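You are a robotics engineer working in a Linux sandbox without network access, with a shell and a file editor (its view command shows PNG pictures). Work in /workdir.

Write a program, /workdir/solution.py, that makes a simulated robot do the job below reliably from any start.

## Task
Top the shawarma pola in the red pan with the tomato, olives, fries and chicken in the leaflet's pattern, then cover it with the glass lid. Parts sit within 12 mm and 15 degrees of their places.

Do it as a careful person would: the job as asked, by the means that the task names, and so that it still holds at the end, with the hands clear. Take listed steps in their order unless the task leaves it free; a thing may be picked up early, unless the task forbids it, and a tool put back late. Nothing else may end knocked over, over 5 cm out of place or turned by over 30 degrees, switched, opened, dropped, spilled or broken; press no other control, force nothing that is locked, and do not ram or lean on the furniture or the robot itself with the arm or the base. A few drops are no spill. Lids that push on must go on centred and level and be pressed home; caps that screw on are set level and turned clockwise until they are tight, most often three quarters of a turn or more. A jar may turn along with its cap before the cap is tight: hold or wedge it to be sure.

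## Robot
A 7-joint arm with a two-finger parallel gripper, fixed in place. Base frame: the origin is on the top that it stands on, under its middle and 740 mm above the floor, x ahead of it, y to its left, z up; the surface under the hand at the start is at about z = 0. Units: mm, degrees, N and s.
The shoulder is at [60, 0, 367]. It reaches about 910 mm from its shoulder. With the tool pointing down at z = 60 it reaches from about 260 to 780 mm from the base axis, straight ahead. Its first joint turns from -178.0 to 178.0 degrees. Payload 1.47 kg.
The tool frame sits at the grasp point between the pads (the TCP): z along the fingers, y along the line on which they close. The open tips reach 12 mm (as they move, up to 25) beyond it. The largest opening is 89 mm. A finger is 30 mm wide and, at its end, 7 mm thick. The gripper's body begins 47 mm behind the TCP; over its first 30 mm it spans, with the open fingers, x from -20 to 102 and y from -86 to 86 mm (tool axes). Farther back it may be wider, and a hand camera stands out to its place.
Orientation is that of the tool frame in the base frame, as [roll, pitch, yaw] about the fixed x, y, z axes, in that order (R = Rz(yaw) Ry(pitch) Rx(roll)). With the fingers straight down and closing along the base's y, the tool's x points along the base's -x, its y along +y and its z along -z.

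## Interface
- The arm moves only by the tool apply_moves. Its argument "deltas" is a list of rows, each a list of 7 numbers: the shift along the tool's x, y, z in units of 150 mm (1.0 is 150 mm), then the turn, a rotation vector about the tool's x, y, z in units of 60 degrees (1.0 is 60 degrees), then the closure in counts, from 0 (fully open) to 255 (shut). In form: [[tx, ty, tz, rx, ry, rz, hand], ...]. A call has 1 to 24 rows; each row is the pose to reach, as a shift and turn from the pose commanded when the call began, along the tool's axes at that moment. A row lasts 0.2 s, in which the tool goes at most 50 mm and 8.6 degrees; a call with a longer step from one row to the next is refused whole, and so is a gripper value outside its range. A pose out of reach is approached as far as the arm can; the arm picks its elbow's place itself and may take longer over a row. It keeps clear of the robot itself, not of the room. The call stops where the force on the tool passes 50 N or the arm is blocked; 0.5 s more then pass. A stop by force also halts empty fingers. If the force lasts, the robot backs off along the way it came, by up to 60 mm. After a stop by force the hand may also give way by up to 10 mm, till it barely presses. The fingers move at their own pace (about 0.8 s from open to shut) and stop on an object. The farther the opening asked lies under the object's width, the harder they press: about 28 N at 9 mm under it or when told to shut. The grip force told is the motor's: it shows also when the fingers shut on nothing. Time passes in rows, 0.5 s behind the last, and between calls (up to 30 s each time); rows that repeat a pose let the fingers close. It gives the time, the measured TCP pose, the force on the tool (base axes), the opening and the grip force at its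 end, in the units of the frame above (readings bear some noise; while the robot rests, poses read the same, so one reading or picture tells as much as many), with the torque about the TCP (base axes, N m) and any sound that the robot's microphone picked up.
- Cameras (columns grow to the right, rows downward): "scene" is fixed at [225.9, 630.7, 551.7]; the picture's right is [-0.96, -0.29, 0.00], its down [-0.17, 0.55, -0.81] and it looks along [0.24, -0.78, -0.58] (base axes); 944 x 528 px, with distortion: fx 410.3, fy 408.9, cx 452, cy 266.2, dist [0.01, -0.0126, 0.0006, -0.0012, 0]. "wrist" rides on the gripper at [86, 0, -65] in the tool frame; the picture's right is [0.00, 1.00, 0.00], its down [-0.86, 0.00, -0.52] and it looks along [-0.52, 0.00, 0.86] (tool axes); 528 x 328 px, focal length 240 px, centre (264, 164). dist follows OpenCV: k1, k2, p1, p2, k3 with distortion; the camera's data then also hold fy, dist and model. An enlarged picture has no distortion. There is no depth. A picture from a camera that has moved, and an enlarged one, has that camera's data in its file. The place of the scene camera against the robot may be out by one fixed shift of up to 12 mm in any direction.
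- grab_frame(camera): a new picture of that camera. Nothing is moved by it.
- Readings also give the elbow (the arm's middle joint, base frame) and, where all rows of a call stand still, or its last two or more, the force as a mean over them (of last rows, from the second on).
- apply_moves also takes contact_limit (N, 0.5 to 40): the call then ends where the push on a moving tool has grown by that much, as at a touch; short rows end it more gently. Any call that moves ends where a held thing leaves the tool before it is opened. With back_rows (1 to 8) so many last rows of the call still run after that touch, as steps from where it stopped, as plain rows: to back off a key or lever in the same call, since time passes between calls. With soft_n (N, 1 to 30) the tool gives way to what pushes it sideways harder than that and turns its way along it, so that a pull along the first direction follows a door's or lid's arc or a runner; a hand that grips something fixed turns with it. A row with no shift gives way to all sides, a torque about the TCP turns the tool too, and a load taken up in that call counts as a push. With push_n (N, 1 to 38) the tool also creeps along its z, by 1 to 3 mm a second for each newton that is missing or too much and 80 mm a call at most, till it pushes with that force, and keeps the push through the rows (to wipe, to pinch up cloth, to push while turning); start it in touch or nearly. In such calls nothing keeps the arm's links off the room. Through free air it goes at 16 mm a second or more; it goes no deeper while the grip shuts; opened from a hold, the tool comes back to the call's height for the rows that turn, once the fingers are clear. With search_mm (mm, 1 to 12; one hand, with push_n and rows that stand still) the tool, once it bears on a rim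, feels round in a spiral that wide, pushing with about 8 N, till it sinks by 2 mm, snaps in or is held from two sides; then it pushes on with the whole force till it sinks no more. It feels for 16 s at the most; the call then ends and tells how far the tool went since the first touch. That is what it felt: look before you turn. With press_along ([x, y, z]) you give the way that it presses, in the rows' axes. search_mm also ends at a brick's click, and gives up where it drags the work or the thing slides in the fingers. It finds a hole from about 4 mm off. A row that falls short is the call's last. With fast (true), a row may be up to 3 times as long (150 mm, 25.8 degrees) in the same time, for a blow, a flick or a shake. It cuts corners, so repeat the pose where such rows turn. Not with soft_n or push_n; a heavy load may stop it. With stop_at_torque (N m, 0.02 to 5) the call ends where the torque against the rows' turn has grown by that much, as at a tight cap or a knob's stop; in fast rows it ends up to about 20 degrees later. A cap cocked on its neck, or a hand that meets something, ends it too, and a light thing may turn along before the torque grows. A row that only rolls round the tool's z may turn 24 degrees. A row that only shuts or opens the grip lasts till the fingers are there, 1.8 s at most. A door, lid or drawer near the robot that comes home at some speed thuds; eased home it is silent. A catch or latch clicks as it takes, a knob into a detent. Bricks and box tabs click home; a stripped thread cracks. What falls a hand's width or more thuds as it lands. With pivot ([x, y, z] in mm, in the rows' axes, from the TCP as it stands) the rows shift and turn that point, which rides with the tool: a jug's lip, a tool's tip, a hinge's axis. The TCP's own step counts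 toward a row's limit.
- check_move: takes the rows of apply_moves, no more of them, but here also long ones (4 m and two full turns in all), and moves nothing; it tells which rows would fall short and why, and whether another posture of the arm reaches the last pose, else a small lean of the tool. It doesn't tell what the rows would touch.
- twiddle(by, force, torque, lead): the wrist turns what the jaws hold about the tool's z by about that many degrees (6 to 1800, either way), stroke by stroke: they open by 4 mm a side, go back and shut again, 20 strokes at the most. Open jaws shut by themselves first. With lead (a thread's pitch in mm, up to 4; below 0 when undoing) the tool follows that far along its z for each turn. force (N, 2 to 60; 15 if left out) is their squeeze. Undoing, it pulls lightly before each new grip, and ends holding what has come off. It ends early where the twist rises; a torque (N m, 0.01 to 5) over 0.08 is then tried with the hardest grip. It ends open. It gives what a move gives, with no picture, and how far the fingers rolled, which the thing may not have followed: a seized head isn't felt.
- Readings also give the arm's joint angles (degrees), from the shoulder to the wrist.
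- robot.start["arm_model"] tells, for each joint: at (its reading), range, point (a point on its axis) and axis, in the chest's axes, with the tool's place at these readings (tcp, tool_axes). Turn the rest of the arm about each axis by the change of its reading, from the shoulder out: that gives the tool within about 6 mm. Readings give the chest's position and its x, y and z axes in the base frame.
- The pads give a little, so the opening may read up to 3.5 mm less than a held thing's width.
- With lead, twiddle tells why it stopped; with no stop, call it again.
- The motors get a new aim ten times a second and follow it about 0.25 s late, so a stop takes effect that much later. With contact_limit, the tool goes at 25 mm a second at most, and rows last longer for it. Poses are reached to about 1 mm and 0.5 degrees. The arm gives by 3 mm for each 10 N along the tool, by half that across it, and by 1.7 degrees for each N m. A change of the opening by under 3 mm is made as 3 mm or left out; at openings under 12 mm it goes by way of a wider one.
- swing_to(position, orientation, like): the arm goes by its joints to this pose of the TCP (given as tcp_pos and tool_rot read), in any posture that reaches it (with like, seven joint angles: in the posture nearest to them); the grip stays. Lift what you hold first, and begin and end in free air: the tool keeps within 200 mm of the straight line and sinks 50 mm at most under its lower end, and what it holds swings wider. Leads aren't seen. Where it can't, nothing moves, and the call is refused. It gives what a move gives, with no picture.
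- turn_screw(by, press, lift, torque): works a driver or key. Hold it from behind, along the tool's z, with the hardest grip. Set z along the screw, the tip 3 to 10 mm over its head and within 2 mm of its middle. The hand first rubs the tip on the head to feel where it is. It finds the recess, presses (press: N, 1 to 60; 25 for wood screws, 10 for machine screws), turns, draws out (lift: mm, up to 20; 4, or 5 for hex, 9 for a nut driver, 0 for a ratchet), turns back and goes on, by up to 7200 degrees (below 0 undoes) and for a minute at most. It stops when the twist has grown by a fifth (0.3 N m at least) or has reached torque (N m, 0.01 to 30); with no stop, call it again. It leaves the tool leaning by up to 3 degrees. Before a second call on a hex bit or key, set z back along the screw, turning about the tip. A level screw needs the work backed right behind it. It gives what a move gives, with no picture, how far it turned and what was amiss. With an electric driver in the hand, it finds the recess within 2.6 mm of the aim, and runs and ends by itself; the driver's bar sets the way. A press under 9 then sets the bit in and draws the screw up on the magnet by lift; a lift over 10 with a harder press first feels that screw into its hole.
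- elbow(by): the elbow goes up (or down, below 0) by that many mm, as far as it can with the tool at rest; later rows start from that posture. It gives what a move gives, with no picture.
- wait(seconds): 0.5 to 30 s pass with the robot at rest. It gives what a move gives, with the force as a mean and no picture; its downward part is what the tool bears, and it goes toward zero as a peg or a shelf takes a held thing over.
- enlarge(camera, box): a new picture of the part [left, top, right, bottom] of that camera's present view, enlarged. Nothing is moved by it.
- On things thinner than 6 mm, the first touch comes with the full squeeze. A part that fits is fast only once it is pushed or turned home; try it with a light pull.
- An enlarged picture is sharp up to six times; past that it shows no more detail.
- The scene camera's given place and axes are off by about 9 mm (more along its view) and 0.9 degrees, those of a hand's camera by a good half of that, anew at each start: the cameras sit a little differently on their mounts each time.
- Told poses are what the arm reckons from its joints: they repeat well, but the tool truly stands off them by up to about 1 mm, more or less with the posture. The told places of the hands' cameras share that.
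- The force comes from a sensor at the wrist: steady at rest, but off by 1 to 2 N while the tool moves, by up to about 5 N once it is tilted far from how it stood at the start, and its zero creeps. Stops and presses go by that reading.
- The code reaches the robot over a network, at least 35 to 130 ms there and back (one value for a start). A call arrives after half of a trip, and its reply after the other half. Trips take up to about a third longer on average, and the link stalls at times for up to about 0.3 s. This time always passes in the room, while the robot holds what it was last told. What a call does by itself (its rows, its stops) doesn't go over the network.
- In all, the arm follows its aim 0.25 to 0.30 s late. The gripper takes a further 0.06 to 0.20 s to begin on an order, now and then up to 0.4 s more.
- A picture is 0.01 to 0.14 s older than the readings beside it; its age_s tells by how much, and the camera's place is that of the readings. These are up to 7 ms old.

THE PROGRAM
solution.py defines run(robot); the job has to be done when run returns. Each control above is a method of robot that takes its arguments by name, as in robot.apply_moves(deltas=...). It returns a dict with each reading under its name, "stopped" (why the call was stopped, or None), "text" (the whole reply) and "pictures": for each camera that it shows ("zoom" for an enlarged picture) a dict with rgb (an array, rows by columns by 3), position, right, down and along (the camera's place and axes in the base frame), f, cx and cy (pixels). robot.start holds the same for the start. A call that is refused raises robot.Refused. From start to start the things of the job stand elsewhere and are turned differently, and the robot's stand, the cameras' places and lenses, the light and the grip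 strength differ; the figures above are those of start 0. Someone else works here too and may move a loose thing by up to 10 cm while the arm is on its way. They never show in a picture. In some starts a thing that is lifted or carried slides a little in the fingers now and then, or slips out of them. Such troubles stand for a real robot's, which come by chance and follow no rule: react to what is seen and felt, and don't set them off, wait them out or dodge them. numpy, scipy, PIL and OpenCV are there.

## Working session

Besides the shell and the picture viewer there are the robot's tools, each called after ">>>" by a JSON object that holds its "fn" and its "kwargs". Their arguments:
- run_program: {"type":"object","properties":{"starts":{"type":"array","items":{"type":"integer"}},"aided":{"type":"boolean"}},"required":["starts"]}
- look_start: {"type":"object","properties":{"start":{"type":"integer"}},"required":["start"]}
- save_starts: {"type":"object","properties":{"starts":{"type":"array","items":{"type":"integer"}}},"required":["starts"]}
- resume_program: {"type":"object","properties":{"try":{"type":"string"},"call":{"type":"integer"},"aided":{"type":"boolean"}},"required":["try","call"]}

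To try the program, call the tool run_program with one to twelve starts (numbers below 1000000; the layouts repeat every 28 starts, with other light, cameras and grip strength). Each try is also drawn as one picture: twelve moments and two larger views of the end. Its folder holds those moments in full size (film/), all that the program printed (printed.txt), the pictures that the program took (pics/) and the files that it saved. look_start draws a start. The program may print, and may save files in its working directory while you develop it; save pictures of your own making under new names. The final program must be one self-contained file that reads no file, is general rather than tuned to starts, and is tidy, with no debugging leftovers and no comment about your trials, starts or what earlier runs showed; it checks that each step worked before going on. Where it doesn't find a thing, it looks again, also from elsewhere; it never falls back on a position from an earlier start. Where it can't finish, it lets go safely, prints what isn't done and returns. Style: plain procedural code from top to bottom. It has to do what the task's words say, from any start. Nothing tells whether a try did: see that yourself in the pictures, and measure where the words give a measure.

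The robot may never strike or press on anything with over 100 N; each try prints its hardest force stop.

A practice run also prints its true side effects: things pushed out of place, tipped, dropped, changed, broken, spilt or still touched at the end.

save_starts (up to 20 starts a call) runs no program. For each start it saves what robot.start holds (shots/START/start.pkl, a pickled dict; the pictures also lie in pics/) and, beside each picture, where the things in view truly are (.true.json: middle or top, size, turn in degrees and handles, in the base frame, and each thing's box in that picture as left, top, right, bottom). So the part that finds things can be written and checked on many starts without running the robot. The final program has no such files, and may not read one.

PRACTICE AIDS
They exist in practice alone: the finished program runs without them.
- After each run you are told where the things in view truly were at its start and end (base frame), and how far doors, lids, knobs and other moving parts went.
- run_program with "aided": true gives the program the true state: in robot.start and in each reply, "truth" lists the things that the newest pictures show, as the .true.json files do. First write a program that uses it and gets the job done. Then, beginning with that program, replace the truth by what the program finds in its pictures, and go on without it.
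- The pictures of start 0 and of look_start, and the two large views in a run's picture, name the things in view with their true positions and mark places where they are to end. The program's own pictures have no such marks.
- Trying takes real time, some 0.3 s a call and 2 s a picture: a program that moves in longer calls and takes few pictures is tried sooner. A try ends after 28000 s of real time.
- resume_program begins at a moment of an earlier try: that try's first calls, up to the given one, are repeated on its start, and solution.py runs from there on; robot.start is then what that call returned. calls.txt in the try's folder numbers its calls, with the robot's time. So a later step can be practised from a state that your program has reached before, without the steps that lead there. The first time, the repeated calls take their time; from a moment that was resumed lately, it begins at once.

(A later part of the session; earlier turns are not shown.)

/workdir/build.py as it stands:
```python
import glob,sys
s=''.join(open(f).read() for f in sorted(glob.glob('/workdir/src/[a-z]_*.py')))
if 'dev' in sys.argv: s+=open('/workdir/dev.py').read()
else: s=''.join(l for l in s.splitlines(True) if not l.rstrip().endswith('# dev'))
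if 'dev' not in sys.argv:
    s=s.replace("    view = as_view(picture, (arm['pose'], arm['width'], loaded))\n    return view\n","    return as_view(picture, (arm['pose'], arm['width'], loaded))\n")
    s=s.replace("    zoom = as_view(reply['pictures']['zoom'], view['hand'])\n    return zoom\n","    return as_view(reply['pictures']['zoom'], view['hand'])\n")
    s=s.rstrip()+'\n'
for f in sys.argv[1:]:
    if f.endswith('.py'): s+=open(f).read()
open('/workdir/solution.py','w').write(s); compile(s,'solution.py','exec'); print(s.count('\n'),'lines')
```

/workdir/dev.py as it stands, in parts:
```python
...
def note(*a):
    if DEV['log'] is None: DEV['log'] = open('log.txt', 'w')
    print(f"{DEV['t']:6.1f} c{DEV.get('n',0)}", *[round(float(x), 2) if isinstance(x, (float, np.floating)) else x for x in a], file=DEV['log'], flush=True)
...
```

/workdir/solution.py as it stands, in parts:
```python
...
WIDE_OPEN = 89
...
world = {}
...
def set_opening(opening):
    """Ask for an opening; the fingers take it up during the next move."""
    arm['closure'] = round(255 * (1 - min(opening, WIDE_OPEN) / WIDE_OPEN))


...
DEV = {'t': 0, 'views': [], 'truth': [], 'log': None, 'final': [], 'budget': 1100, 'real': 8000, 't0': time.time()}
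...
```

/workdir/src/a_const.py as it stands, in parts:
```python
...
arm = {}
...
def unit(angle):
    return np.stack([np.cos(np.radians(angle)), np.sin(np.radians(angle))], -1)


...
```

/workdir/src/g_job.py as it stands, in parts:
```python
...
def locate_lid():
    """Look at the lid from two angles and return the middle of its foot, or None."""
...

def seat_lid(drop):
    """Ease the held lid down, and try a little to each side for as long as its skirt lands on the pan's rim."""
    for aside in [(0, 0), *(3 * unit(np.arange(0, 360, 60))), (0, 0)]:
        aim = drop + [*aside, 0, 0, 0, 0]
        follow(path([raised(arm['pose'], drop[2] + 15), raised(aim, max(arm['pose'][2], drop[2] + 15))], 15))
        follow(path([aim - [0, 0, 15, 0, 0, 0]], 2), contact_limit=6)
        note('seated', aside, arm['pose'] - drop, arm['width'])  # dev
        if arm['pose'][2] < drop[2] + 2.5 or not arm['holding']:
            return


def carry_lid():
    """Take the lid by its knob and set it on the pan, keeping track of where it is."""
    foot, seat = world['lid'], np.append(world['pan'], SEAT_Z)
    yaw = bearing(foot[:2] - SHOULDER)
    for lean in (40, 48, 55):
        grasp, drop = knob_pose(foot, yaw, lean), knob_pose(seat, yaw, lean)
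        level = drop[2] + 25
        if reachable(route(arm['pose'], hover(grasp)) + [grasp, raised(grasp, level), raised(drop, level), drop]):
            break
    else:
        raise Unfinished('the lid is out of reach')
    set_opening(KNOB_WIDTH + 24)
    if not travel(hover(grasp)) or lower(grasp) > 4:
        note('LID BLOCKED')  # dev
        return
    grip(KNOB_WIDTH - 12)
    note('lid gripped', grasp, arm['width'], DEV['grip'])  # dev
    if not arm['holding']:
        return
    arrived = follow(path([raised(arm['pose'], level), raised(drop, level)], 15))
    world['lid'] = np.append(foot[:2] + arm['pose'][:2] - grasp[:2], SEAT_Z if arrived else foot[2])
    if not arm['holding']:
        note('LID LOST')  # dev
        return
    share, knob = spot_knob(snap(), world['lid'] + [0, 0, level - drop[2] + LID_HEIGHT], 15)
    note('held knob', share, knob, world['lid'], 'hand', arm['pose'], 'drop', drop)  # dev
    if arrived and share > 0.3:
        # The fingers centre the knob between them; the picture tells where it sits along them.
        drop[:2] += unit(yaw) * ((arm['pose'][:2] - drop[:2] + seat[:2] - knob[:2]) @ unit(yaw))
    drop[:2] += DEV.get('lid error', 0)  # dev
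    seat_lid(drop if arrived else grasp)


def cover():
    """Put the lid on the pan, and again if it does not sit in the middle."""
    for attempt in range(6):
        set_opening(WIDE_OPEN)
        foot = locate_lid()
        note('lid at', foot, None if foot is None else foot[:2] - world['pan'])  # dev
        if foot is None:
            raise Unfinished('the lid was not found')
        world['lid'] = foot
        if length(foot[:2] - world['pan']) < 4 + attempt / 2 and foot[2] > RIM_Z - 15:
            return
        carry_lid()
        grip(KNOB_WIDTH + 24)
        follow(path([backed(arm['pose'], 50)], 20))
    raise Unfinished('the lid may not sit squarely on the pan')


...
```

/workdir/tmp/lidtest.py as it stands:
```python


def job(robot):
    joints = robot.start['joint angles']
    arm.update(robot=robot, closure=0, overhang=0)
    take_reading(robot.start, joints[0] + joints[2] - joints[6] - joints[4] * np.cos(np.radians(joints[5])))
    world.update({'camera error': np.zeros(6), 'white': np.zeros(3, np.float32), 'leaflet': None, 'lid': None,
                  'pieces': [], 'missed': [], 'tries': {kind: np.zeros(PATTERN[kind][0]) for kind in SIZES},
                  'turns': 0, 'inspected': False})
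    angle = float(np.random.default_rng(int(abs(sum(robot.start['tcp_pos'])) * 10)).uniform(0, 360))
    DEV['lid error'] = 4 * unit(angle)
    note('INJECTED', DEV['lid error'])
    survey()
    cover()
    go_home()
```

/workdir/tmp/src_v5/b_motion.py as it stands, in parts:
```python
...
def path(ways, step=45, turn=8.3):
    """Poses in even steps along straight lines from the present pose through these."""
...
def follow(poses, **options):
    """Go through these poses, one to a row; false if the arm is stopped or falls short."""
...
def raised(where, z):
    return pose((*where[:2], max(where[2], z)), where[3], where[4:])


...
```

```bash
cd /workdir && for r in runs/030_start*; do echo "== $r"; grep -E "INJ|held knob|stopped in|seated|lid at|lid levels|gripped" $r/log.txt | cut -c1-200 | sed 's/stopped in row.*to \[/stop [/; s/ J .*//'; done
```

```text
== runs/030_start10
   0.0 c0 INJECTED [-2.6  3. ]
  38.3 c23 lid levels 10 0.99 10 0.99 [874.6  27.   70. ] [873.9  27.7  70. ]
  38.3 c23 lid at [874.4  27.2  10. ] [321.2  72.2]
  46.6 c27 lid gripped [864.7  26.9  75.1   1.9  40.    1.3] 37.6 27.3
  53.3 c30 held knob 0.59 [554.1 -45.5 144. ] [552.6 -43.   59. ] hand [542.9 -43.3 147.5   1.8  40.    0.9] drop [543.5 -45.3 124.1   1.9  40.    1.3]
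  57.6 c32   move stop [539.5 -42.3 109.1   1.9  40.    1.3] off [-1.1 -0.2 19.8 -0.3 -0.   0.5] F [-0.6, -0.1, -4.0]
  57.6 c32 seated (0, 0) [-1.1 -0.2  4.8 -0.3 -0.   0.5] 37.6
  61.6 c34   move stop [542.5 -42.3 109.1   1.9  40.    1.3] off [ 0.9 -1.6 15.1 -0.   0.2 -0.3] F [1.2, -2.2, -3.0]
  61.6 c34 seated [3. 0.] [ 3.9 -1.6  0.1 -0.   0.2 -0.3] 37.6
  70.7 c42 lid levels 61 0.43 59 0.99 [553.6 -43.  119. ] [554.3 -43.7 119. ]
  70.7 c42 lid at [553.8 -43.2  59. ] [0.6 1.7]
== runs/030_start108
   0.0 c0 INJECTED [ 3.3 -2.3]
  34.5 c23 lid levels 12 0.23 10 1.4 [907.3   1.5  70. ] [908.7   1.5  70. ]
  34.5 c23 lid at [907.7   1.5  10. ] [349.2  46.4]
  40.0 c27 lid gripped [898.    1.5  75.1   0.1  40.    0.1] 37.7 27.6
  47.1 c30 held knob 0.65 [559.6 -45.1 144. ] [559.1 -44.6  59. ] hand [549.4 -44.6 149.9   0.   40.2   0.1] drop [548.9 -44.9 124.1   0.1  40.    0.1]
  51.8 c32   move stop [551.7 -47.1 109.1   0.1  40.    0.1] off [-0.4  1.1 15.  -0.1 -0.1  0. ] F [-0.7, -0.1, -3.3]
  51.8 c32 seated (0, 0) [-0.4  1.1  0.  -0.1 -0.1  0. ] 37.7
  60.7 c40 lid levels 59 0.0 59 0.0 [560.1 -46.6 119. ] [560.1 -46.6 119. ]
  60.7 c40 lid at [560.1 -46.6  59. ] [ 1.5 -1.7]
== runs/030_start11
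   0.0 c0 INJECTED [ 3.5 -1.9]
  34.3 c23 lid levels 9 0.66 10 0.7 [860.1  20.6  70. ] [859.4  20.6  70. ]
  34.3 c23 lid at [859.9  20.6  10. ] [307.5  65.9]
  41.9 c27 lid gripped [850.2  20.4  75.1   1.5  40.    1. ] 38.0 27.9
  48.2 c30 held knob 0.58 [553.7 -49.6 144. ] [551.7 -46.6  59. ] hand [542.  -46.8 147.    1.6  40.1   1.1] drop [542.7 -45.6 124.1   1.5  40.    1. ]
  52.5 c32   move stop [544.3 -47.5 109.1   1.5  40.    1. ] off [-0.5  0.7 15.7  0.2  0.1  0.1] F [-1.3, 1.5, -2.1]
  52.5 c32 seated (0, 0) [-0.5  0.7  0.7  0.2  0.1  0.1] 38.0
  62.7 c40 lid levels 59 0.7 59 0.7 [553.7 -46.6 119. ] [553.7 -45.9 119. ]
  62.7 c40 lid at [553.7 -46.3  59. ] [ 1.3 -1. ]
== runs/030_start13
   0.0 c0 INJECTED [2.  3.5]
  34.8 c23 lid levels 11 1.17 10 1.4 [877.4  -6.1  70. ] [877.4  -4.7  70. ]
  34.8 c23 lid at [877.4  -5.6  10. ] [320.   35.9]
  40.9 c27 lid gripped [867.7  -5.5  75.1  -0.4  40.   -0.3] 37.2 23.1
  47.6 c30 held knob 0.62 [557.  -40.1 144. ] [557.  -42.1  59. ] hand [547.3 -42.  148.7  -0.5  40.   -0.2] drop [547.7 -41.4 124.1  -0.4  40.   -0.3]
  51.8 c32   move stop [549.7 -38.  109.1  -0.4  40.   -0.3] off [-0.2 -0.5 18.6 -0.1  0.   0.2] F [-0.2, 0.4, -2.5]
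  51.8 c32 seated (0, 0) [-0.2 -0.5  3.6 -0.1  0.   0.2] 37.2
  55.1 c34   move stop [552.7 -38.  109.1  -0.4  40.   -0.3] off [ 0.6  0.4 18.9  0.  -0.1  0.3] F [-0.2, 0.7, -2.2]
  55.1 c34 seated [3. 0.] [ 3.6  0.4  3.9  0.  -0.1  0.3] 37.2
  58.3 c36   move stop [551.2 -35.4 109.1  -0.4  40.   -0.3] off [ 0.1  0.3 18.9  0.   0.   0.3] F [-0.2, 1.3, -2.3]
  58.3 c36 seated [1.5 2.6] [1.6 2.9 3.9 0.  0.  0.3] 37.2
  61.8 c38   move stop [548.2 -35.4 109.1  -0.4  40.   -0.3] off [-0.4  0.5 18.8 -0.   0.3 -0.1] F [1.6, 0.9, -3.6]
  61.8 c38 seated [-1.5  2.6] [-1.9  3.1  3.8 -0.   0.3 -0.1] 37.2
  65.4 c40   move stop [546.7 -38.  109.1  -0.4  40.   -0.3] off [ 0.2  0.1 17.3 -0.3 -0.2  0.2] F [0.5, 0.5, -1.6]
  65.4 c40 seated [-3.  0.] [-2.8  0.1  2.3 -0.3 -0.2  0.2] 37.2
  74.9 c48 lid levels 62 0.55 59 1.57 [556.  -37.1 119. ] [557.4 -37.8 119. ]
  74.9 c48 lid at [556.5 -37.3  59. ] [-0.9  4.2]
== runs/030_start177
   0.0 c0 INJECTED [-1.6 -3.7]
  37.5 c23 lid levels 13 1.53 10 2.21 [904.  -78.3  70. ] [906.1 -79.   70. ]
  37.5 c23 lid at [904.7 -78.5  10. ] [352.6 -32.6]
  44.7 c27 lid gripped [895.  -77.6  75.1  -5.3  39.8  -3.7] 37.5 28.1
  52.0 c30 held knob 0.62 [553.5 -45.1 144. ] [552.5 -46.6  59. ] hand [542.8 -45.7 148.6  -5.3  39.8  -3.8] drop [542.4 -45.  124.1  -5.3  39.8  -3.7]
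  56.1 c32   move stop [539.9 -48.6 109.1  -5.3  39.8  -3.7] off [ 0.7  0.3 20.6  0.4  0.4 -0.1] F [2.1, -0.2, -3.4]
  56.1 c32 seated (0, 0) [ 0.7  0.3  5.6  0.4  0.4 -0.1] 37.5
  59.4 c34   move stop [542.9 -48.6 109.1  -5.3  39.8  -3.7] off [-0.   0.3 19.1 -0.1  0.   0.1] F [1.2, 1.9, -3.3]
  59.4 c34 seated [3. 0.] [ 3.   0.3  4.1 -0.1  0.   0.1] 37.5
  62.9 c36   move stop [541.4 -46.  109.1  -5.3  39.8  -3.7] off [ 0.4  0.2 17.9 -0.  -0.  -0.1] F [1.3, 0.2, -2.5]
  62.9 c36 seated [1.5 2.6] [ 1.9  2.8  2.9 -0.  -0.  -0.1] 37.5
  66.4 c38   move stop [538.4 -46.  109.1  -5.3  39.8  -3.7] off [ 0.3 -1.  18.2  0.4  0.2 -0.1] F [1.3, -1.3, -2.2]
  66.4 c38 seated [-1.5  2.6] [-1.2  1.6  3.2  0.4  0.2 -0.1] 37.5
  70.1 c40   move stop [536.9 -48.6 109.1  -5.3  39.8  -3.7] off [ 0.8  1.  18.4 -0.1 -0.  -0.1] F [2.0, 0.9, -4.2]
  70.1 c40 seated [-3.  0.] [-2.2  1.   3.4 -0.1 -0.  -0.1] 37.5
  73.3 c42   move stop [538.4 -51.2 109.1  -5.3  39.8  -3.7] off [ 0.2 -0.5 19.8  0.4  0.   0.4] F [2.7, -0.7, -3.7]
  73.3 c42 seated [-1.5 -2.6] [-1.3 -3.1  4.8  0.4  0.   0.4] 37.5
  76.6 c44   move stop [541.4 -51.2 109.1  -5.3  39.8  -3.7] off [-0.4 -0.  19.2 -0.2 -0.  -0.4] F [0.2, -0.3, -1.8]
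  76.6 c44 seated [ 1.5 -2.6] [ 1.1 -2.6  4.2 -0.2 -0.  -0.4] 37.5
  80.1 c46   move stop [539.9 -48.6 109.1  -5.3  39.8  -3.7] off [ 1.3 -0.3 18.2  0.5  0.2 -0.2] F [1.3, 0.1, -2.5]
  80.1 c46 seated (0, 0) [ 1.3 -0.3  3.2  0.5  0.2 -0.2] 37.5
  89.0 c54 lid levels 60 1.47 59 1.57 [550.5 -48.6 119. ] [551.2 -50.  119. ]
  89.0 c54 lid at [550.7 -49.1  59. ] [-1.4 -3.2]
== runs/030_start2
   0.0 c0 INJECTED [2.7 3. ]
  38.3 c23 lid levels 10 0.99 10 0.99 [873.2 -45.7  70. ] [872.5 -45.   70. ]
  38.3 c23 lid at [873.  -45.4  10. ] [320.1  49.7]
  47.5 c27 lid gripped [863.3 -44.9  75.1  -3.2  39.9  -2.2] 37.6 28.1
  54.1 c30 held knob 0.62 [554.5 -93.4 144. ] [552.5 -95.4  59. ] hand [542.8 -94.9 148.   -3.3  39.8  -2.3] drop [543.2 -94.5 124.1  -3.2  39.9  -2.2]
  58.7 c32   move stop [544.  -91.5 109.1  -3.2  39.9  -2.2] off [ 0.4 -1.3 15.2  0.1  0.2  0.1] F [-0.6, -1.1, -2.8]
  58.7 c32 seated (0, 0) [ 0.4 -1.3  0.2  0.1  0.2  0.1] 37.6
  68.8 c40 lid levels 56 1.15 59 1.98 [554.5 -93.4 119. ] [553.1 -92.  119. ]
  68.8 c40 lid at [554. -93.  59.] [1.2 2.1]
== runs/030_start3
   0.0 c0 INJECTED [-2.5 -3.1]
  38.8 c23 lid levels 19 68.2 10 68.31 [892.5 -67.   70. ] [844.9 -18.   70. ]
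  44.2 c29 lid levels 8 0.13 10 0.99 [845.3 -18.7  70. ] [844.6 -18.   70. ]
  44.2 c29 lid at [845.1 -18.4  10. ] [291.8  26.2]
  51.6 c33 lid gripped [835.4 -18.2  75.1  -1.3  40.   -0.9] 37.8 27.8
  58.0 c36 held knob 0.65 [553.7 -45.4 144. ] [553.7 -45.9  59. ] hand [544.  -45.7 149.4  -1.   40.1  -1. ] drop [543.6 -44.4 124.1  -1.3  40.   -0.9]
  62.9 c38   move stop [541.2 -47.6 109.1  -1.3  40.   -0.9] off [ 1.   0.4 17.7  0.4  0.1 -0.5] F [0.8, 0.9, -1.4]
  62.9 c38 seated (0, 0) [ 1.   0.4  2.7  0.4  0.1 -0.5] 37.8
  66.7 c40   move stop [544.2 -47.6 109.1  -1.3  40.   -0.9] off [-0.8  0.5 17.6  0.1 -0.3 -0.4] F [0.2, 1.6, -2.3]
  66.7 c40 seated [3. 0.] [ 2.2  0.5  2.6  0.1 -0.3 -0.4] 37.8
  70.9 c42   move stop [542.7 -45.  109.1  -1.3  40.   -0.9] off [ 0.7 -0.7 13.9 -0.3  0.3  0.4] F [-0.7, 0.3, -0.6]
  70.9 c42 seated [1.5 2.6] [ 2.2  1.9 -1.1 -0.3  0.3  0.4] 37.8
  81.2 c50 lid levels 58 0.15 59 0.7 [552.7 -44.9 119. ] [552.  -44.9 119. ]
  81.2 c50 lid at [552.5 -44.9  59. ] [-0.9 -0.3]
== runs/030_start4
   0.0 c0 INJECTED [-2.9 -2.7]
  34.7 c23 lid levels 10 0.0 10 0.0 [898.2 -86.3  70. ] [898.2 -86.3  70. ]
  34.7 c23 lid at [898.2 -86.3  10. ] [346.1 -40.6]
  41.8 c27 lid gripped [888.6 -85.3  75.1  -5.9  39.8  -4.1] 37.6 27.6
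  48.8 c30 held knob 0.64 [552.4 -42.9 144. ] [551.4 -43.9  59. ] hand [541.8 -42.9 149.7  -6.3  39.8  -4.1] drop [542.5 -44.6 124.1  -5.9  39.8  -4.1]
  53.3 c32   move stop [538.7 -47.2 109.1  -5.9  39.8  -4.1] off [ 1.   0.4 18.3  0.5  0.4 -0.4] F [1.3, -0.6, -1.8]
  53.3 c32 seated (0, 0) [ 1.   0.4  3.3  0.5  0.4 -0.4] 37.6
  56.8 c34   move stop [541.7 -47.2 109.1  -5.9  39.8  -4.1] off [-0.5  0.1 18.9 -0.3 -0.1 -0.1] F [-1.1, 2.4, -3.4]
  56.8 c34 seated [3. 0.] [ 2.5  0.1  3.9 -0.3 -0.1 -0.1] 37.6
  60.1 c36   move stop [540.2 -44.6 109.1  -5.9  39.8  -4.1] off [ 0.3  0.  18.  -0.1  0.2  0.4] F [-0.9, -0.4, -2.9]
  60.1 c36 seated [1.5 2.6] [ 1.8  2.6  3.  -0.1  0.2  0.4] 37.6
  63.5 c38   move stop [537.2 -44.6 109.1  -5.9  39.8  -4.1] off [ 0.4 -0.3 18.   0.   0.1  0.1] F [1.0, -0.6, -3.2]
  63.5 c38 seated [-1.5  2.6] [-1.1  2.3  3.   0.   0.1  0.1] 37.6
  66.9 c40   move stop [535.7 -47.2 109.1  -5.9  39.8  -4.1] off [-0.5  0.2 18.2  0.4 -0.  -0.1] F [-0.3, 1.8, -1.9]
  66.9 c40 seated [-3.  0.] [-3.5  0.2  3.2  0.4 -0.  -0.1] 37.6
  70.4 c42   move stop [537.2 -49.8 109.1  -5.9  39.8  -4.1] off [ 0.   0.5 18.7 -0.1 -0.1 -0.4] F [-0.4, 0.5, -3.9]
  70.4 c42 seated [-1.5 -2.6] [-1.5 -2.1  3.7 -0.1 -0.1 -0.4] 37.6
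  73.8 c44   move stop [540.2 -49.8 109.1  -5.9  39.8  -4.1] off [-0.1 -1.3 19.1  0.4  0.4 -0.2] F [0.0, -0.3, -2.8]
  73.8 c44 seated [ 1.5 -2.6] [ 1.4 -3.9  4.1  0.4  0.4 -0.2] 37.6
  77.2 c46   move stop [538.7 -47.2 109.1  -5.9  39.8  -4.1] off [ 0.7 -0.3 18.3 -0.3 -0.1 -0.4] F [0.0, -0.8, -2.1]
  77.2 c46 seated (0, 0) [ 0.7 -0.3  3.3 -0.3 -0.1 -0.4] 37.6
  83.9 c54 lid levels 61 0.78 59 1.57 [549.4 -47.9 119. ] [550.8 -48.6 119. ]
  83.9 c54 lid at [549.9 -48.1  59. ] [-2.2 -2.5]
```

```bash
cd /workdir && python3 - <<'E'
p='src/g_job.py'; s=open(p).read()
old=s[s.index("def seat_lid(drop):"):s.index("def carry_lid():")]
new='''def land_lid(drop):
    """Ease the held lid down at a pose; returns how far above it the lid came to rest."""
    above = max(arm['pose'][2], drop[2] + 15)
    follow(path([raised(arm['pose'], above), raised(drop, above)], 15))
    follow(path([drop - [0, 0, 15, 0, 0, 0]], 2), contact_limit=6)
    note('seated', drop[:2], arm['pose'] - drop, arm['width'])  # dev
    return arm['pose'][2] - drop[2]


def seat_lid(drop):
    """Set the held lid down, trying a little to each side for as long as its skirt lands on the pan's rim."""
    angles, landings = np.arange(0, 360, 60), []
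    for aside in [(0, 0), *(3 * unit(angles)), *(5 * unit(angles + 30))]:
        aim = drop + [*aside, 0, 0, 0, 0]
        landings.append((land_lid(aim), aim))
        if landings[-1][0] < 1.7 or not arm['holding']:
            return
    land_lid(min(landings, key=lambda landing: landing[0])[1])


'''
s=s.replace(old,new)
s=s.replace("    seat_lid(drop if arrived else grasp)\n","    seat_lid(drop if arrived else grasp)\n")
open(p,'w').write(s)
E
python3 build.py dev tmp/lidtest.py
```

```text
1558 lines
```

>>> {"fn": "run_program", "kwargs": {"starts": [177,4,13,3,15,22], "aided": true}}

```text
start 177: the program ran to its end; ended at 89 s after 56 calls; force stops 0; side effects: none; picture: runs/031_start177/film.png
truly, at the start (base frame, mm): red nonstick pan middle [553.0, -45.0, 38.0], turned -180.0 degrees; glass lid middle [904.0, -77.0, 40.0], turned -94.0 degrees; french fry middle [192.0, -294.0, 6.0], turned -27.0 degrees; chicken piece middle [344.0, -61.0, 18.0], turned 175.0 degrees; olive ring middle [395.0, 34.0, 15.0], turned 68.0 degrees; french fry middle [223.0, -180.0, 16.0], turned -175.0 degrees; chicken piece middle [273.0, -43.0, 18.0], turned 165.0 degrees; olive ring middle [281.0, 139.0, 9.0], turned 177.0 degrees; french fry middle [337.0, -145.0, 16.0], turned 166.0 degrees; chicken piece middle [198.0, -43.0, 18.0], turned 176.0 degrees; olive ring middle [336.0, -13.0, 15.0], turned 177.0 degrees; french fry middle [223.0, -138.0, 16.0], turned -177.0 degrees; chicken piece middle [391.0, 138.0, 12.0], turned -174.0 degrees; olive ring middle [250.0, 50.0, 15.0], turned -112.0 degrees; french fry middle [328.0, -96.0, 16.0], turned -176.0 degrees; chicken piece middle [292.0, 5.0, 18.0], turned 99.0 degrees
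truly, at the end (base frame, mm): red nonstick pan middle [553.0, -45.0, 38.0], turned 180.0 degrees; glass lid middle [553.0, -45.0, 89.0], turned -94.0 degrees; french fry middle [192.0, -294.0, 6.0], turned -27.0 degrees; chicken piece middle [344.0, -61.0, 18.0], turned 175.0 degrees; olive ring middle [395.0, 34.0, 15.0], turned 68.0 degrees; french fry middle [223.0, -180.0, 16.0], turned -175.0 degrees; chicken piece middle [273.0, -43.0, 18.0], turned 165.0 degrees; olive ring middle [281.0, 139.0, 9.0], turned 177.0 degrees; french fry middle [337.0, -145.0, 16.0], turned 166.0 degrees; chicken piece middle [198.0, -43.0, 18.0], turned 176.0 degrees; olive ring middle [336.0, -13.0, 15.0], turned 177.0 degrees; french fry middle [223.0, -138.0, 16.0], turned -177.0 degrees; chicken piece middle [391.0, 138.0, 12.0], turned -174.0 degrees; olive ring middle [250.0, 50.0, 15.0], turned -112.0 degrees; french fry middle [328.0, -96.0, 16.0], turned -176.0 degrees; chicken piece middle [292.0, 5.0, 18.0], turned 99.0 degrees

start 4: the program ran to its end; ended at 86 s after 56 calls; force stops 0; side effects: none; picture: runs/031_start4/film.png
truly, at the start (base frame, mm): red nonstick pan middle [553.0, -45.0, 38.0], turned -180.0 degrees; glass lid middle [898.0, -85.0, 40.0], turned -4.0 degrees; french fry middle [294.0, -362.0, 6.0], turned 172.0 degrees; chicken piece middle [393.0, -75.0, 18.0], turned -1.0 degrees; olive ring middle [389.0, 139.0, 9.0], turned -178.0 degrees; french fry middle [223.0, -180.0, 16.0], turned -175.0 degrees; chicken piece middle [273.0, -43.0, 18.0], turned 165.0 degrees; olive ring middle [402.0, -14.0, 15.0], turned 64.0 degrees; french fry middle [328.0, -138.0, 16.0], turned -179.0 degrees; chicken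 piece middle [198.0, -43.0, 18.0], turned 176.0 degrees; olive ring middle [334.0, 89.0, 15.0], turned -10.0 degrees; french fry middle [223.0, -138.0, 16.0], turned -177.0 degrees; chicken piece middle [379.0, 30.0, 18.0], turned -168.0 degrees; olive ring middle [263.0, 82.0, 15.0], turned 0.0 degrees; french fry middle [332.0, -41.0, 16.0], turned 48.0 degrees; chicken piece middle [273.0, 11.0, 18.0], turned -178.0 degrees
truly, at the end (base frame, mm): red nonstick pan middle [553.0, -45.0, 38.0], turned -180.0 degrees; glass lid middle [553.0, -46.0, 89.0], turned -4.0 degrees; french fry middle [294.0, -362.0, 6.0], turned 172.0 degrees; chicken piece middle [393.0, -75.0, 18.0], turned -1.0 degrees; olive ring middle [389.0, 139.0, 9.0], turned -178.0 degrees; french fry middle [223.0, -180.0, 16.0], turned -175.0 degrees; chicken piece middle [273.0, -43.0, 18.0], turned 165.0 degrees; olive ring middle [402.0, -14.0, 15.0], turned 64.0 degrees; french fry middle [328.0, -138.0, 16.0], turned -179.0 degrees; chicken piece middle [198.0, -43.0, 18.0], turned 176.0 degrees; olive ring middle [334.0, 89.0, 15.0], turned -10.0 degrees; french fry middle [223.0, -138.0, 16.0], turned -177.0 degrees; chicken piece middle [379.0, 30.0, 18.0], turned -168.0 degrees; olive ring middle [263.0, 82.0, 15.0], turned 0.0 degrees; french fry middle [332.0, -41.0, 16.0], turned 48.0 degrees; chicken piece middle [273.0, 11.0, 18.0], turned -178.0 degrees

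start 13: the program ran to its end; ended at 88 s after 52 calls; force stops 0; side effects: none; picture: runs/031_start13/film.png
truly, at the start (base frame, mm): red nonstick pan middle [557.0, -41.0, 38.0], turned 180.0 degrees; glass lid middle [876.0, -5.0, 40.0], turned -81.0 degrees; french fry middle [284.0, -210.0, 16.0], turned -86.0 degrees; chicken piece middle [222.0, 137.0, 15.0], turned 100.0 degrees; olive ring middle [417.0, 74.0, 15.0], turned 0.0 degrees; french fry middle [226.0, -176.0, 16.0], turned -175.0 degrees; chicken piece middle [316.0, -55.0, 18.0], turned 4.0 degrees; olive ring middle [292.0, 118.0, 15.0], turned 170.0 degrees; french fry middle [332.0, -134.0, 16.0], turned -179.0 degrees; chicken piece middle [202.0, -38.0, 18.0], turned 175.0 degrees; olive ring middle [324.0, 42.0, 15.0], turned 53.0 degrees; french fry middle [227.0, -134.0, 16.0], turned -177.0 degrees; chicken piece middle [378.0, -26.0, 18.0], turned 27.0 degrees; olive ring middle [267.0, 86.0, 15.0], turned 0.0 degrees; french fry middle [332.0, -92.0, 16.0], turned -176.0 degrees; chicken piece middle [277.0, 15.0, 18.0], turned -179.0 degrees
truly, at the end (base frame, mm): red nonstick pan middle [557.0, -41.0, 38.0], turned 180.0 degrees; glass lid middle [556.0, -41.0, 89.0], turned -81.0 degrees; french fry middle [284.0, -210.0, 16.0], turned -86.0 degrees; chicken piece middle [222.0, 137.0, 15.0], turned 100.0 degrees; olive ring middle [417.0, 74.0, 15.0], turned 0.0 degrees; french fry middle [226.0, -176.0, 16.0], turned -175.0 degrees; chicken piece middle [316.0, -55.0, 18.0], turned 4.0 degrees; olive ring middle [292.0, 118.0, 15.0], turned 170.0 degrees; french fry middle [332.0, -134.0, 16.0], turned -179.0 degrees; chicken piece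 middle [202.0, -38.0, 18.0], turned 175.0 degrees; olive ring middle [324.0, 42.0, 15.0], turned 53.0 degrees; french fry middle [227.0, -134.0, 16.0], turned -177.0 degrees; chicken piece middle [378.0, -26.0, 18.0], turned 27.0 degrees; olive ring middle [267.0, 86.0, 15.0], turned 0.0 degrees; french fry middle [332.0, -92.0, 16.0], turned -176.0 degrees; chicken piece middle [277.0, 15.0, 18.0], turned -179.0 degrees

start 3: the program ran to its end; ended at 81 s after 46 calls; force stops 0; side effects: none; picture: runs/031_start3/film.png
truly, at the start (base frame, mm): red nonstick pan middle [553.0, -45.0, 38.0], turned -180.0 degrees; glass lid middle [891.0, -67.0, 40.0], turned 175.0 degrees; french fry middle [244.0, -281.0, 6.0], turned -89.0 degrees; chicken piece middle [290.0, 120.0, 18.0], turned 169.0 degrees; olive ring middle [219.0, 133.0, 10.0], turned 176.0 degrees; french fry middle [223.0, -180.0, 16.0], turned -175.0 degrees; chicken piece middle [273.0, -43.0, 18.0], turned 165.0 degrees; olive ring middle [394.0, -45.0, 15.0], turned -149.0 degrees; french fry middle [306.0, -150.0, 16.0], turned 138.0 degrees; chicken piece middle [198.0, -43.0, 18.0], turned 176.0 degrees; olive ring middle [313.0, 70.0, 15.0], turned 0.0 degrees; french fry middle [223.0, -138.0, 16.0], turned -177.0 degrees; chicken piece middle [382.0, 33.0, 18.0], turned 11.0 degrees; olive ring middle [263.0, 82.0, 15.0], turned 0.0 degrees; french fry middle [328.0, -96.0, 16.0], turned -176.0 degrees; chicken piece middle [286.0, 25.0, 18.0], turned 96.0 degrees
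truly, at the end (base frame, mm): red nonstick pan middle [553.0, -45.0, 38.0], turned 180.0 degrees; glass lid middle [551.0, -45.0, 89.0], turned 175.0 degrees; french fry middle [244.0, -281.0, 6.0], turned -89.0 degrees; chicken piece middle [290.0, 120.0, 18.0], turned 169.0 degrees; olive ring middle [219.0, 133.0, 10.0], turned 174.0 degrees; french fry middle [223.0, -180.0, 16.0], turned -175.0 degrees; chicken piece middle [273.0, -43.0, 18.0], turned 165.0 degrees; olive ring middle [394.0, -45.0, 15.0], turned -149.0 degrees; french fry middle [306.0, -150.0, 16.0], turned 138.0 degrees; chicken piece middle [198.0, -43.0, 18.0], turned 176.0 degrees; olive ring middle [313.0, 70.0, 15.0], turned 0.0 degrees; french fry middle [223.0, -138.0, 16.0], turned -177.0 degrees; chicken piece middle [382.0, 33.0, 18.0], turned 11.0 degrees; olive ring middle [263.0, 82.0, 15.0], turned 0.0 degrees; french fry middle [328.0, -96.0, 16.0], turned -176.0 degrees; chicken piece middle [286.0, 25.0, 18.0], turned 96.0 degrees

start 15: the program ran to its end; ended at 117 s after 80 calls; force stops 0; side effects: none; picture: runs/031_start15/film.png
truly, at the start (base frame, mm): red nonstick pan middle [553.0, -45.0, 38.0], turned -180.0 degrees; glass lid middle [843.0, -65.0, 40.0], turned 180.0 degrees; french fry middle [294.0, -286.0, 6.0], turned 102.0 degrees; chicken piece middle [362.0, 68.0, 18.0], turned -63.0 degrees; olive ring middle [392.0, -21.0, 15.0], turned 113.0 degrees; french fry middle [223.0, -180.0, 16.0], turned -175.0 degrees; chicken piece middle [306.0, -57.0, 18.0], turned 179.0 degrees; olive ring middle [401.0, -78.0, 15.0], turned -15.0 degrees; french fry middle [328.0, -138.0, 16.0], turned -179.0 degrees; chicken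 piece middle [198.0, -43.0, 18.0], turned 176.0 degrees; olive ring middle [309.0, 108.0, 15.0], turned 77.0 degrees; french fry middle [223.0, -138.0, 16.0], turned -177.0 degrees; chicken piece middle [358.0, 121.0, 18.0], turned 158.0 degrees; olive ring middle [214.0, 115.0, 15.0], turned 90.0 degrees; french fry middle [328.0, -96.0, 16.0], turned -176.0 degrees; chicken piece middle [279.0, 31.0, 18.0], turned -125.0 degrees
truly, at the end (base frame, mm): red nonstick pan middle [553.0, -45.0, 38.0], turned 180.0 degrees; glass lid middle [546.0, -47.0, 92.0], turned 180.0 degrees; french fry middle [294.0, -286.0, 6.0], turned 102.0 degrees; chicken piece middle [362.0, 68.0, 18.0], turned -63.0 degrees; olive ring middle [392.0, -21.0, 15.0], turned 113.0 degrees; french fry middle [223.0, -180.0, 16.0], turned -175.0 degrees; chicken piece middle [306.0, -57.0, 18.0], turned 179.0 degrees; olive ring middle [401.0, -78.0, 15.0], turned -15.0 degrees; french fry middle [328.0, -138.0, 16.0], turned -179.0 degrees; chicken piece middle [198.0, -43.0, 18.0], turned 176.0 degrees; olive ring middle [309.0, 108.0, 15.0], turned 77.0 degrees; french fry middle [223.0, -138.0, 16.0], turned -177.0 degrees; chicken piece middle [358.0, 121.0, 18.0], turned 158.0 degrees; olive ring middle [214.0, 115.0, 15.0], turned 90.0 degrees; french fry middle [328.0, -96.0, 16.0], turned -176.0 degrees; chicken piece middle [279.0, 31.0, 18.0], turned -125.0 degrees

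start 22: the program ran to its end; ended at 82 s after 54 calls; force stops 0; side effects: none; picture: runs/031_start22/film.png
truly, at the start (base frame, mm): red nonstick pan middle [553.0, -45.0, 38.0], turned -180.0 degrees; glass lid middle [894.0, -20.0, 40.0], turned 161.0 degrees; french fry middle [371.0, -192.0, 16.0], turned -29.0 degrees; chicken piece middle [348.0, -43.0, 18.0], turned -180.0 degrees; olive ring middle [372.0, 91.0, 15.0], turned 154.0 degrees; french fry middle [223.0, -180.0, 16.0], turned -175.0 degrees; chicken piece middle [273.0, -43.0, 18.0], turned 165.0 degrees; olive ring middle [267.0, 138.0, 9.0], turned 179.0 degrees; french fry middle [328.0, -138.0, 16.0], turned -179.0 degrees; chicken piece middle [198.0, -43.0, 18.0], turned 176.0 degrees; olive ring middle [334.0, 98.0, 15.0], turned -123.0 degrees; french fry middle [223.0, -138.0, 16.0], turned -177.0 degrees; chicken piece middle [402.0, 2.0, 18.0], turned 92.0 degrees; olive ring middle [263.0, 82.0, 15.0], turned 0.0 degrees; french fry middle [328.0, -96.0, 16.0], turned -176.0 degrees; chicken piece middle [284.0, 26.0, 18.0], turned -119.0 degrees
truly, at the end (base frame, mm): red nonstick pan middle [553.0, -45.0, 38.0], turned -180.0 degrees; glass lid middle [553.0, -44.0, 89.0], turned 161.0 degrees; french fry middle [371.0, -192.0, 16.0], turned -29.0 degrees; chicken piece middle [348.0, -43.0, 18.0], turned -180.0 degrees; olive ring middle [372.0, 91.0, 15.0], turned 153.0 degrees; french fry middle [223.0, -180.0, 16.0], turned -175.0 degrees; chicken piece middle [273.0, -43.0, 18.0], turned 165.0 degrees; olive ring middle [267.0, 138.0, 9.0], turned 179.0 degrees; french fry middle [328.0, -138.0, 16.0], turned -179.0 degrees; chicken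 piece middle [198.0, -43.0, 18.0], turned 176.0 degrees; olive ring middle [334.0, 98.0, 15.0], turned -123.0 degrees; french fry middle [223.0, -138.0, 16.0], turned -177.0 degrees; chicken piece middle [402.0, 2.0, 18.0], turned 92.0 degrees; olive ring middle [263.0, 82.0, 15.0], turned 0.0 degrees; french fry middle [328.0, -96.0, 16.0], turned -176.0 degrees; chicken piece middle [284.0, 26.0, 18.0], turned -119.0 degrees
```

```bash
cd /workdir && for r in runs/031_start15 runs/031_start22 runs/031_start177 runs/031_start4; do echo "== $r"; grep -E "INJ|held knob|seated|lid at|lid levels|gripped|MOVED|LOST" $r/log.txt | cut -c1-200 | sed 's/stopped in row.*to \[/stop [/; s/ J .*//'; done
```

```text
== runs/031_start15
   0.0 c0 INJECTED [-4.  -0.5]
  33.8 c23 lid levels 6 0.27 10 2.1 [843.5 -66.3  70. ] [843.5 -64.2  70. ]
  33.8 c23 lid at [843.5 -65.6  10. ] [291.3 -19.7]
  40.8 c27 lid gripped [833.8 -64.7  75.1  -4.8  39.9  -3.3] 25.8 0.2
  47.1 c35 lid levels 10 0.0 10 0.0 [864.5  -3.6  70. ] [864.5  -3.6  70. ]
  47.1 c35 lid at [864.5  -3.6  10. ] [312.3  42.3]
  54.3 c39 lid gripped [854.8  -3.5  75.1  -0.3  40.   -0.2] 38.1 27.7
  60.6 c42 held knob 0.61 [553.3 -48.7 144. ] [552.3 -45.7  59. ] hand [542.6 -45.7 147.6  -0.2  40.1  -0.1] drop [542.5 -45.8 124.1  -0.3  40.   -0.2]
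  64.7 c44 seated [537.5 -46.4] [1.1 0.9 3.9 0.4 0.3 0.1] 38.1
  67.7 c46 seated [540.5 -46.4] [-0.2 -0.6  4.9 -0.4 -0.3 -0.6] 38.1
  71.0 c48 seated [539.  -43.8] [-0.3 -0.7  4.1 -0.2 -0.1  0.3] 38.1
  74.3 c50 seated [536.  -43.8] [ 0.8  0.5  3.9 -0.1  0.7  0.5] 38.1
  77.6 c52 seated [534.5 -46.4] [-0.   0.3  3.9  0.3 -0.3 -0.5] 38.1
  80.5 c54 seated [536. -49.] [ 0.2 -0.1  7.   0.1  0.2 -0.3] 38.1
  83.5 c56 seated [539. -49.] [-0.8  0.1  5.6  0.1  0.2 -0.1] 38.1
  86.6 c58 seated [541.8 -43.9] [-0.6 -0.6  4.  -0.2  0.   0.3] 38.1
  89.8 c60 seated [537.5 -41.4] [ 0.7  1.2  5.8 -0.1  0.3  0.7] 38.1
  93.3 c62 seated [533.2 -43.9] [-0.4 -0.5  4.2  0.  -0.3 -0.1] 38.1
  96.5 c64 seated [533.2 -48.9] [ 0.6 -0.4  5.8  0.3  0.3 -0.5] 38.1
  99.5 c66 seated [537.5 -51.4] [-0.8  1.6  7.1  0.1 -0.1  0. ] 38.1
 102.4 c68 seated [541.8 -48.9] [-0.2  0.2  5.8  0.3 -0.1 -0.3] 38.1
 105.8 c70 seated [537.5 -46.4] [-0.  -0.4  3.7  0.   0.2 -0.5] 38.1
 113.3 c78 lid levels 61 0.27 59 1.4 [547.3 -46.7 119. ] [548.7 -46.7 119. ]
 113.3 c78 lid at [547.8 -46.7  59. ] [-4.4 -0.9]
== runs/031_start22
   0.0 c0 INJECTED [0.6 4. ]
  34.6 c23 lid levels 12 0.72 10 1.57 [894.3 -20.4  70. ] [895.7 -19.7  70. ]
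  34.6 c23 lid at [894.7 -20.2  10. ] [342.1  25.1]
  39.8 c27 lid gripped [885.  -19.9  75.1  -1.4  40.   -1. ] 38.0 24.1
  46.6 c30 held knob 0.62 [552.6 -41.2 144. ] [552.6 -44.2  59. ] hand [542.9 -44.  150.3  -1.5  39.6  -1.2] drop [542.9 -45.  124.1  -1.4  40.   -1. ]
  51.0 c32 seated [543.5 -41.1] [ 0.5 -0.6  4.3 -0.5  0.4  0.3] 37.7
  54.3 c34 seated [546.5 -41.1] [-0.2 -0.3  4.3  0.1  0.   0.7] 37.7
  57.7 c36 seated [545.  -38.5] [-0.1  0.4  5.5 -0.1 -0.1 -0.1] 37.7
  60.8 c38 seated [542.  -38.5] [ 1.7 -0.1  4.9 -0.   0.3  0.1] 37.7
  64.1 c40 seated [540.5 -41.1] [ 0.6 -0.   4.3 -0.  -0.1  0.1] 37.7
  67.5 c42 seated [542.  -43.7] [ 0.3 -0.1  3.   0.1  0.1 -0.2] 37.7
  71.2 c44 seated [545.  -43.7] [-1.  -0.8 -0.4  0.1  0.3 -0.5] 37.7
  78.4 c52 lid levels 59 0.7 59 0.7 [554.6 -43.2 119. ] [554.6 -43.9 119. ]
  78.4 c52 lid at [554.6 -43.5  59. ] [2.  1.8]
== runs/031_start177
   0.0 c0 INJECTED [-1.6 -3.7]
  38.0 c23 lid levels 6 1.87 10 3.13 [905. -78.  70.] [902.2 -76.6  70. ]
  38.0 c23 lid at [904.1 -77.5  10. ] [352.2 -31.6]
  45.0 c27 lid gripped [894.4 -76.6  75.1  -5.2  39.8  -3.7] 38.0 28.1
  52.1 c30 held knob 0.62 [552.9 -44.  144. ] [551.4 -45.5  59. ] hand [541.7 -44.6 148.4  -5.3  39.7  -4. ] drop [542.2 -45.  124.1  -5.2  39.8  -3.7]
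  56.2 c32 seated [539.3 -48.5] [0.6 0.8 4.5 0.8 0.4 0.1] 38.0
  59.7 c34 seated [542.3 -48.5] [-0.1  0.6  4.5 -0.2 -0.1 -0.2] 38.0
  63.0 c36 seated [540.8 -45.9] [ 0.6  0.   3.8 -0.1  0.3 -0. ] 38.0
  66.3 c38 seated [537.8 -45.9] [-0.2 -0.1  3.6 -0.  -0.1  0.2] 38.0
  69.6 c40 seated [536.3 -48.5] [-0.4 -0.8  4.6  0.3  0.2 -0.3] 37.5
  72.9 c42 seated [537.8 -51.1] [ 0.2  1.4  5.1 -0.1 -0.1 -0.1] 37.5
  76.2 c44 seated [540.8 -51.1] [ 0.1 -1.2  5.   0.4  0.3 -0.1] 37.5
  79.8 c46 seated [543.6 -46. ] [-0.5  1.   0.3 -0.6 -0.   0.5] 38.0
  86.5 c54 lid levels 60 0.68 59 0.7 [553.4 -45.5 119. ] [553.4 -46.2 119. ]
  86.5 c54 lid at [553.4 -45.7  59. ] [1.5 0.2]
== runs/031_start4
   0.0 c0 INJECTED [-2.9 -2.7]
  33.7 c23 lid levels 10 1.57 10 1.57 [899.2 -87.2  70. ] [900.  -85.8  70. ]
  33.7 c23 lid at [899.5 -86.8  10. ] [346.9 -40.6]
  41.1 c27 lid gripped [889.8 -85.8  75.1  -5.9  39.8  -4.1] 37.6 27.8
  48.3 c30 held knob 0.6 [552.5 -43.7 144. ] [552.  -45.7  59. ] hand [542.4 -44.7 148.3  -5.7  39.9  -4.3] drop [542.9 -45.2 124.1  -5.9  39.8  -4.1]
  52.3 c32 seated [539.7 -47.9] [ 0.4  0.1  5.1 -0.  -0.  -0.3] 37.6
  55.8 c34 seated [542.7 -47.9] [ 0.3  0.2  4.   0.2  0.1 -0.2] 37.6
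  59.1 c36 seated [541.2 -45.3] [ 0.5 -0.4  4.1 -0.2  0.   0.4] 37.6
  62.5 c38 seated [538.2 -45.3] [ 0.6 -0.   4.2 -0.3  0.1 -0.1] 37.6
  65.7 c40 seated [536.7 -47.9] [ 0.  -0.1  5.2  0.5  0.1 -0.2] 37.6
  68.9 c42 seated [538.2 -50.5] [-0.6  0.9  5.  -0.2  0.2 -0.4] 37.6
  72.0 c44 seated [541.2 -50.5] [ 0.2 -0.5  5.3  0.2  0.1  0.2] 37.6
  75.7 c46 seated [544.  -45.4] [ 0.2  0.2  0.3 -0.4 -0.1  0.3] 37.6
  83.2 c54 lid levels 60 0.97 59 0.99 [554.  -46.7 119. ] [554.7 -46.  119. ]
  83.2 c54 lid at [554.3 -46.5  59. ] [ 1.7 -0.3]
```

```bash
cd /workdir && python3 - <<'E'
p='src/g_job.py'; s=open(p).read()
def rep(a,b):
    global s
    assert s.count(a)==1,(s.count(a),a)
    s=s.replace(a,b)
rep('''    """Set the held lid down, trying a little to each side for as long as its skirt lands on the pan's rim."""
''','''    """Set the held lid down, a little to each side while its skirt lands on the rim; true if it is felt to sink in."""
''')
rep('''        if landings[-1][0] < 1.7 or not arm['holding']:
            return
    land_lid(min(landings, key=lambda landing: landing[0])[1])
''','''        if landings[-1][0] < 1.7 or not arm['holding']:
            return arm['holding']
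    land_lid(min(landings, key=lambda landing: landing[0])[1])
    return False
''')
rep('''    """Take the lid by its knob and set it on the pan, keeping track of where it is."""''','''    """Take the lid by its knob and set it on the pan, keeping track of where it is; true if it is felt to seat."""''')
rep('''        note('LID BLOCKED')  # dev
        return
''','''        note('LID BLOCKED')  # dev
        return False
''')
rep('''    if not arm['holding']:
        return
    arrived''','''    if not arm['holding']:
        return False
    arrived''')
rep('''        note('LID LOST')  # dev
        return
''','''        note('LID LOST')  # dev
        return False
''')
old=s[s.index("    if arrived and share > 0.3:\n        # The fingers"):s.index("def cover():")]
rep(old,'''    # The fingers centre the knob between them, so it can only have slid along them.
    slid = (knob[:2] - world['lid'][:2]) @ unit(yaw)
    if share > 0.3 and abs(slid) > 3:
        drop[:2] -= slid * unit(yaw)
    drop[:2] += DEV.get('lid error', 0)  # dev
    return seat_lid(drop if arrived else grasp)


''')
rep('''    for attempt in range(6):
        set_opening(WIDE_OPEN)
        foot = locate_lid()''','''    seated = False
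    for _ in range(6):
        set_opening(WIDE_OPEN)
        foot = locate_lid()''')
rep("< 4 + attempt / 2 and foot[2]","< (4.5 if seated else 2.5) and foot[2]")
rep("        carry_lid()\n","        seated = carry_lid()\n")
open(p,'w').write(s)
t=open('tmp/lidtest.py').read().replace("DEV['lid error'] = 4 * unit(angle)","DEV['lid error'] = (3.5 if angle % 2 < 1 else 0) * unit(angle)")
open('tmp/lidtest.py','w').write(t)
E
python3 build.py; awk 'length>120' solution.py; sed -n '/^def land_lid/,/^# ----.*the job/p' solution.py; python3 build.py dev tmp/lidtest.py
```

```text
1460 lines
def land_lid(drop):
    """Ease the held lid down at a pose; returns how far above it the lid came to rest."""
    above = max(arm['pose'][2], drop[2] + 15)
    follow(path([raised(arm['pose'], above), raised(drop, above)], 15))
    follow(path([drop - [0, 0, 15, 0, 0, 0]], 2), contact_limit=6)
    return arm['pose'][2] - drop[2]


def seat_lid(drop):
    """Set the held lid down, a little to each side while its skirt lands on the rim; true if it is felt to sink in."""
    angles, landings = np.arange(0, 360, 60), []
    for aside in [(0, 0), *(3 * unit(angles)), *(5 * unit(angles + 30))]:
        aim = drop + [*aside, 0, 0, 0, 0]
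        landings.append((land_lid(aim), aim))
        if landings[-1][0] < 1.7 or not arm['holding']:
            return arm['holding']
    land_lid(min(landings, key=lambda landing: landing[0])[1])
    return False


def carry_lid():
    """Take the lid by its knob and set it on the pan, keeping track of where it is; true if it is felt to seat."""
    foot, seat = world['lid'], np.append(world['pan'], SEAT_Z)
    yaw = bearing(foot[:2] - SHOULDER)
    for lean in (40, 48, 55):
        grasp, drop = knob_pose(foot, yaw, lean), knob_pose(seat, yaw, lean)
        level = drop[2] + 25
        if reachable(route(arm['pose'], hover(grasp)) + [grasp, raised(grasp, level), raised(drop, level), drop]):
            break
    else:
        raise Unfinished('the lid is out of reach')
    set_opening(KNOB_WIDTH + 24)
    if not travel(hover(grasp)) or lower(grasp) > 4:
        return False
    grip(KNOB_WIDTH - 12)
    if not arm['holding']:
        return False
    arrived = follow(path([raised(arm['pose'], level), raised(drop, level)], 15))
    world['lid'] = np.append(foot[:2] + arm['pose'][:2] - grasp[:2], SEAT_Z if arrived else foot[2])
    if not arm['holding']:
        return False
    share, knob = spot_knob(snap(), world['lid'] + [0, 0, level - drop[2] + LID_HEIGHT], 15)
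    # The fingers centre the knob between them, so it can only have slid along them.
    slid = (knob[:2] - world['lid'][:2]) @ unit(yaw)
    if share > 0.3 and abs(slid) > 3:
        drop[:2] -= slid * unit(yaw)
    return seat_lid(drop if arrived else grasp)


def cover():
    """Put the lid on the pan, and again if it does not sit in the middle."""
    seated = False
    for _ in range(6):
        set_opening(WIDE_OPEN)
        foot = locate_lid()
        if foot is None:
            raise Unfinished('the lid was not found')
        world['lid'] = foot
        if length(foot[:2] - world['pan']) < (4.5 if seated else 2.5) and foot[2] > RIM_Z - 15:
            return
        seated = carry_lid()
        grip(KNOB_WIDTH + 24)
        follow(path([backed(arm['pose'], 50)], 20))
    raise Unfinished('the lid may not sit squarely on the pan')


# ---------------------------------------------------------------- the job
1561 lines
```

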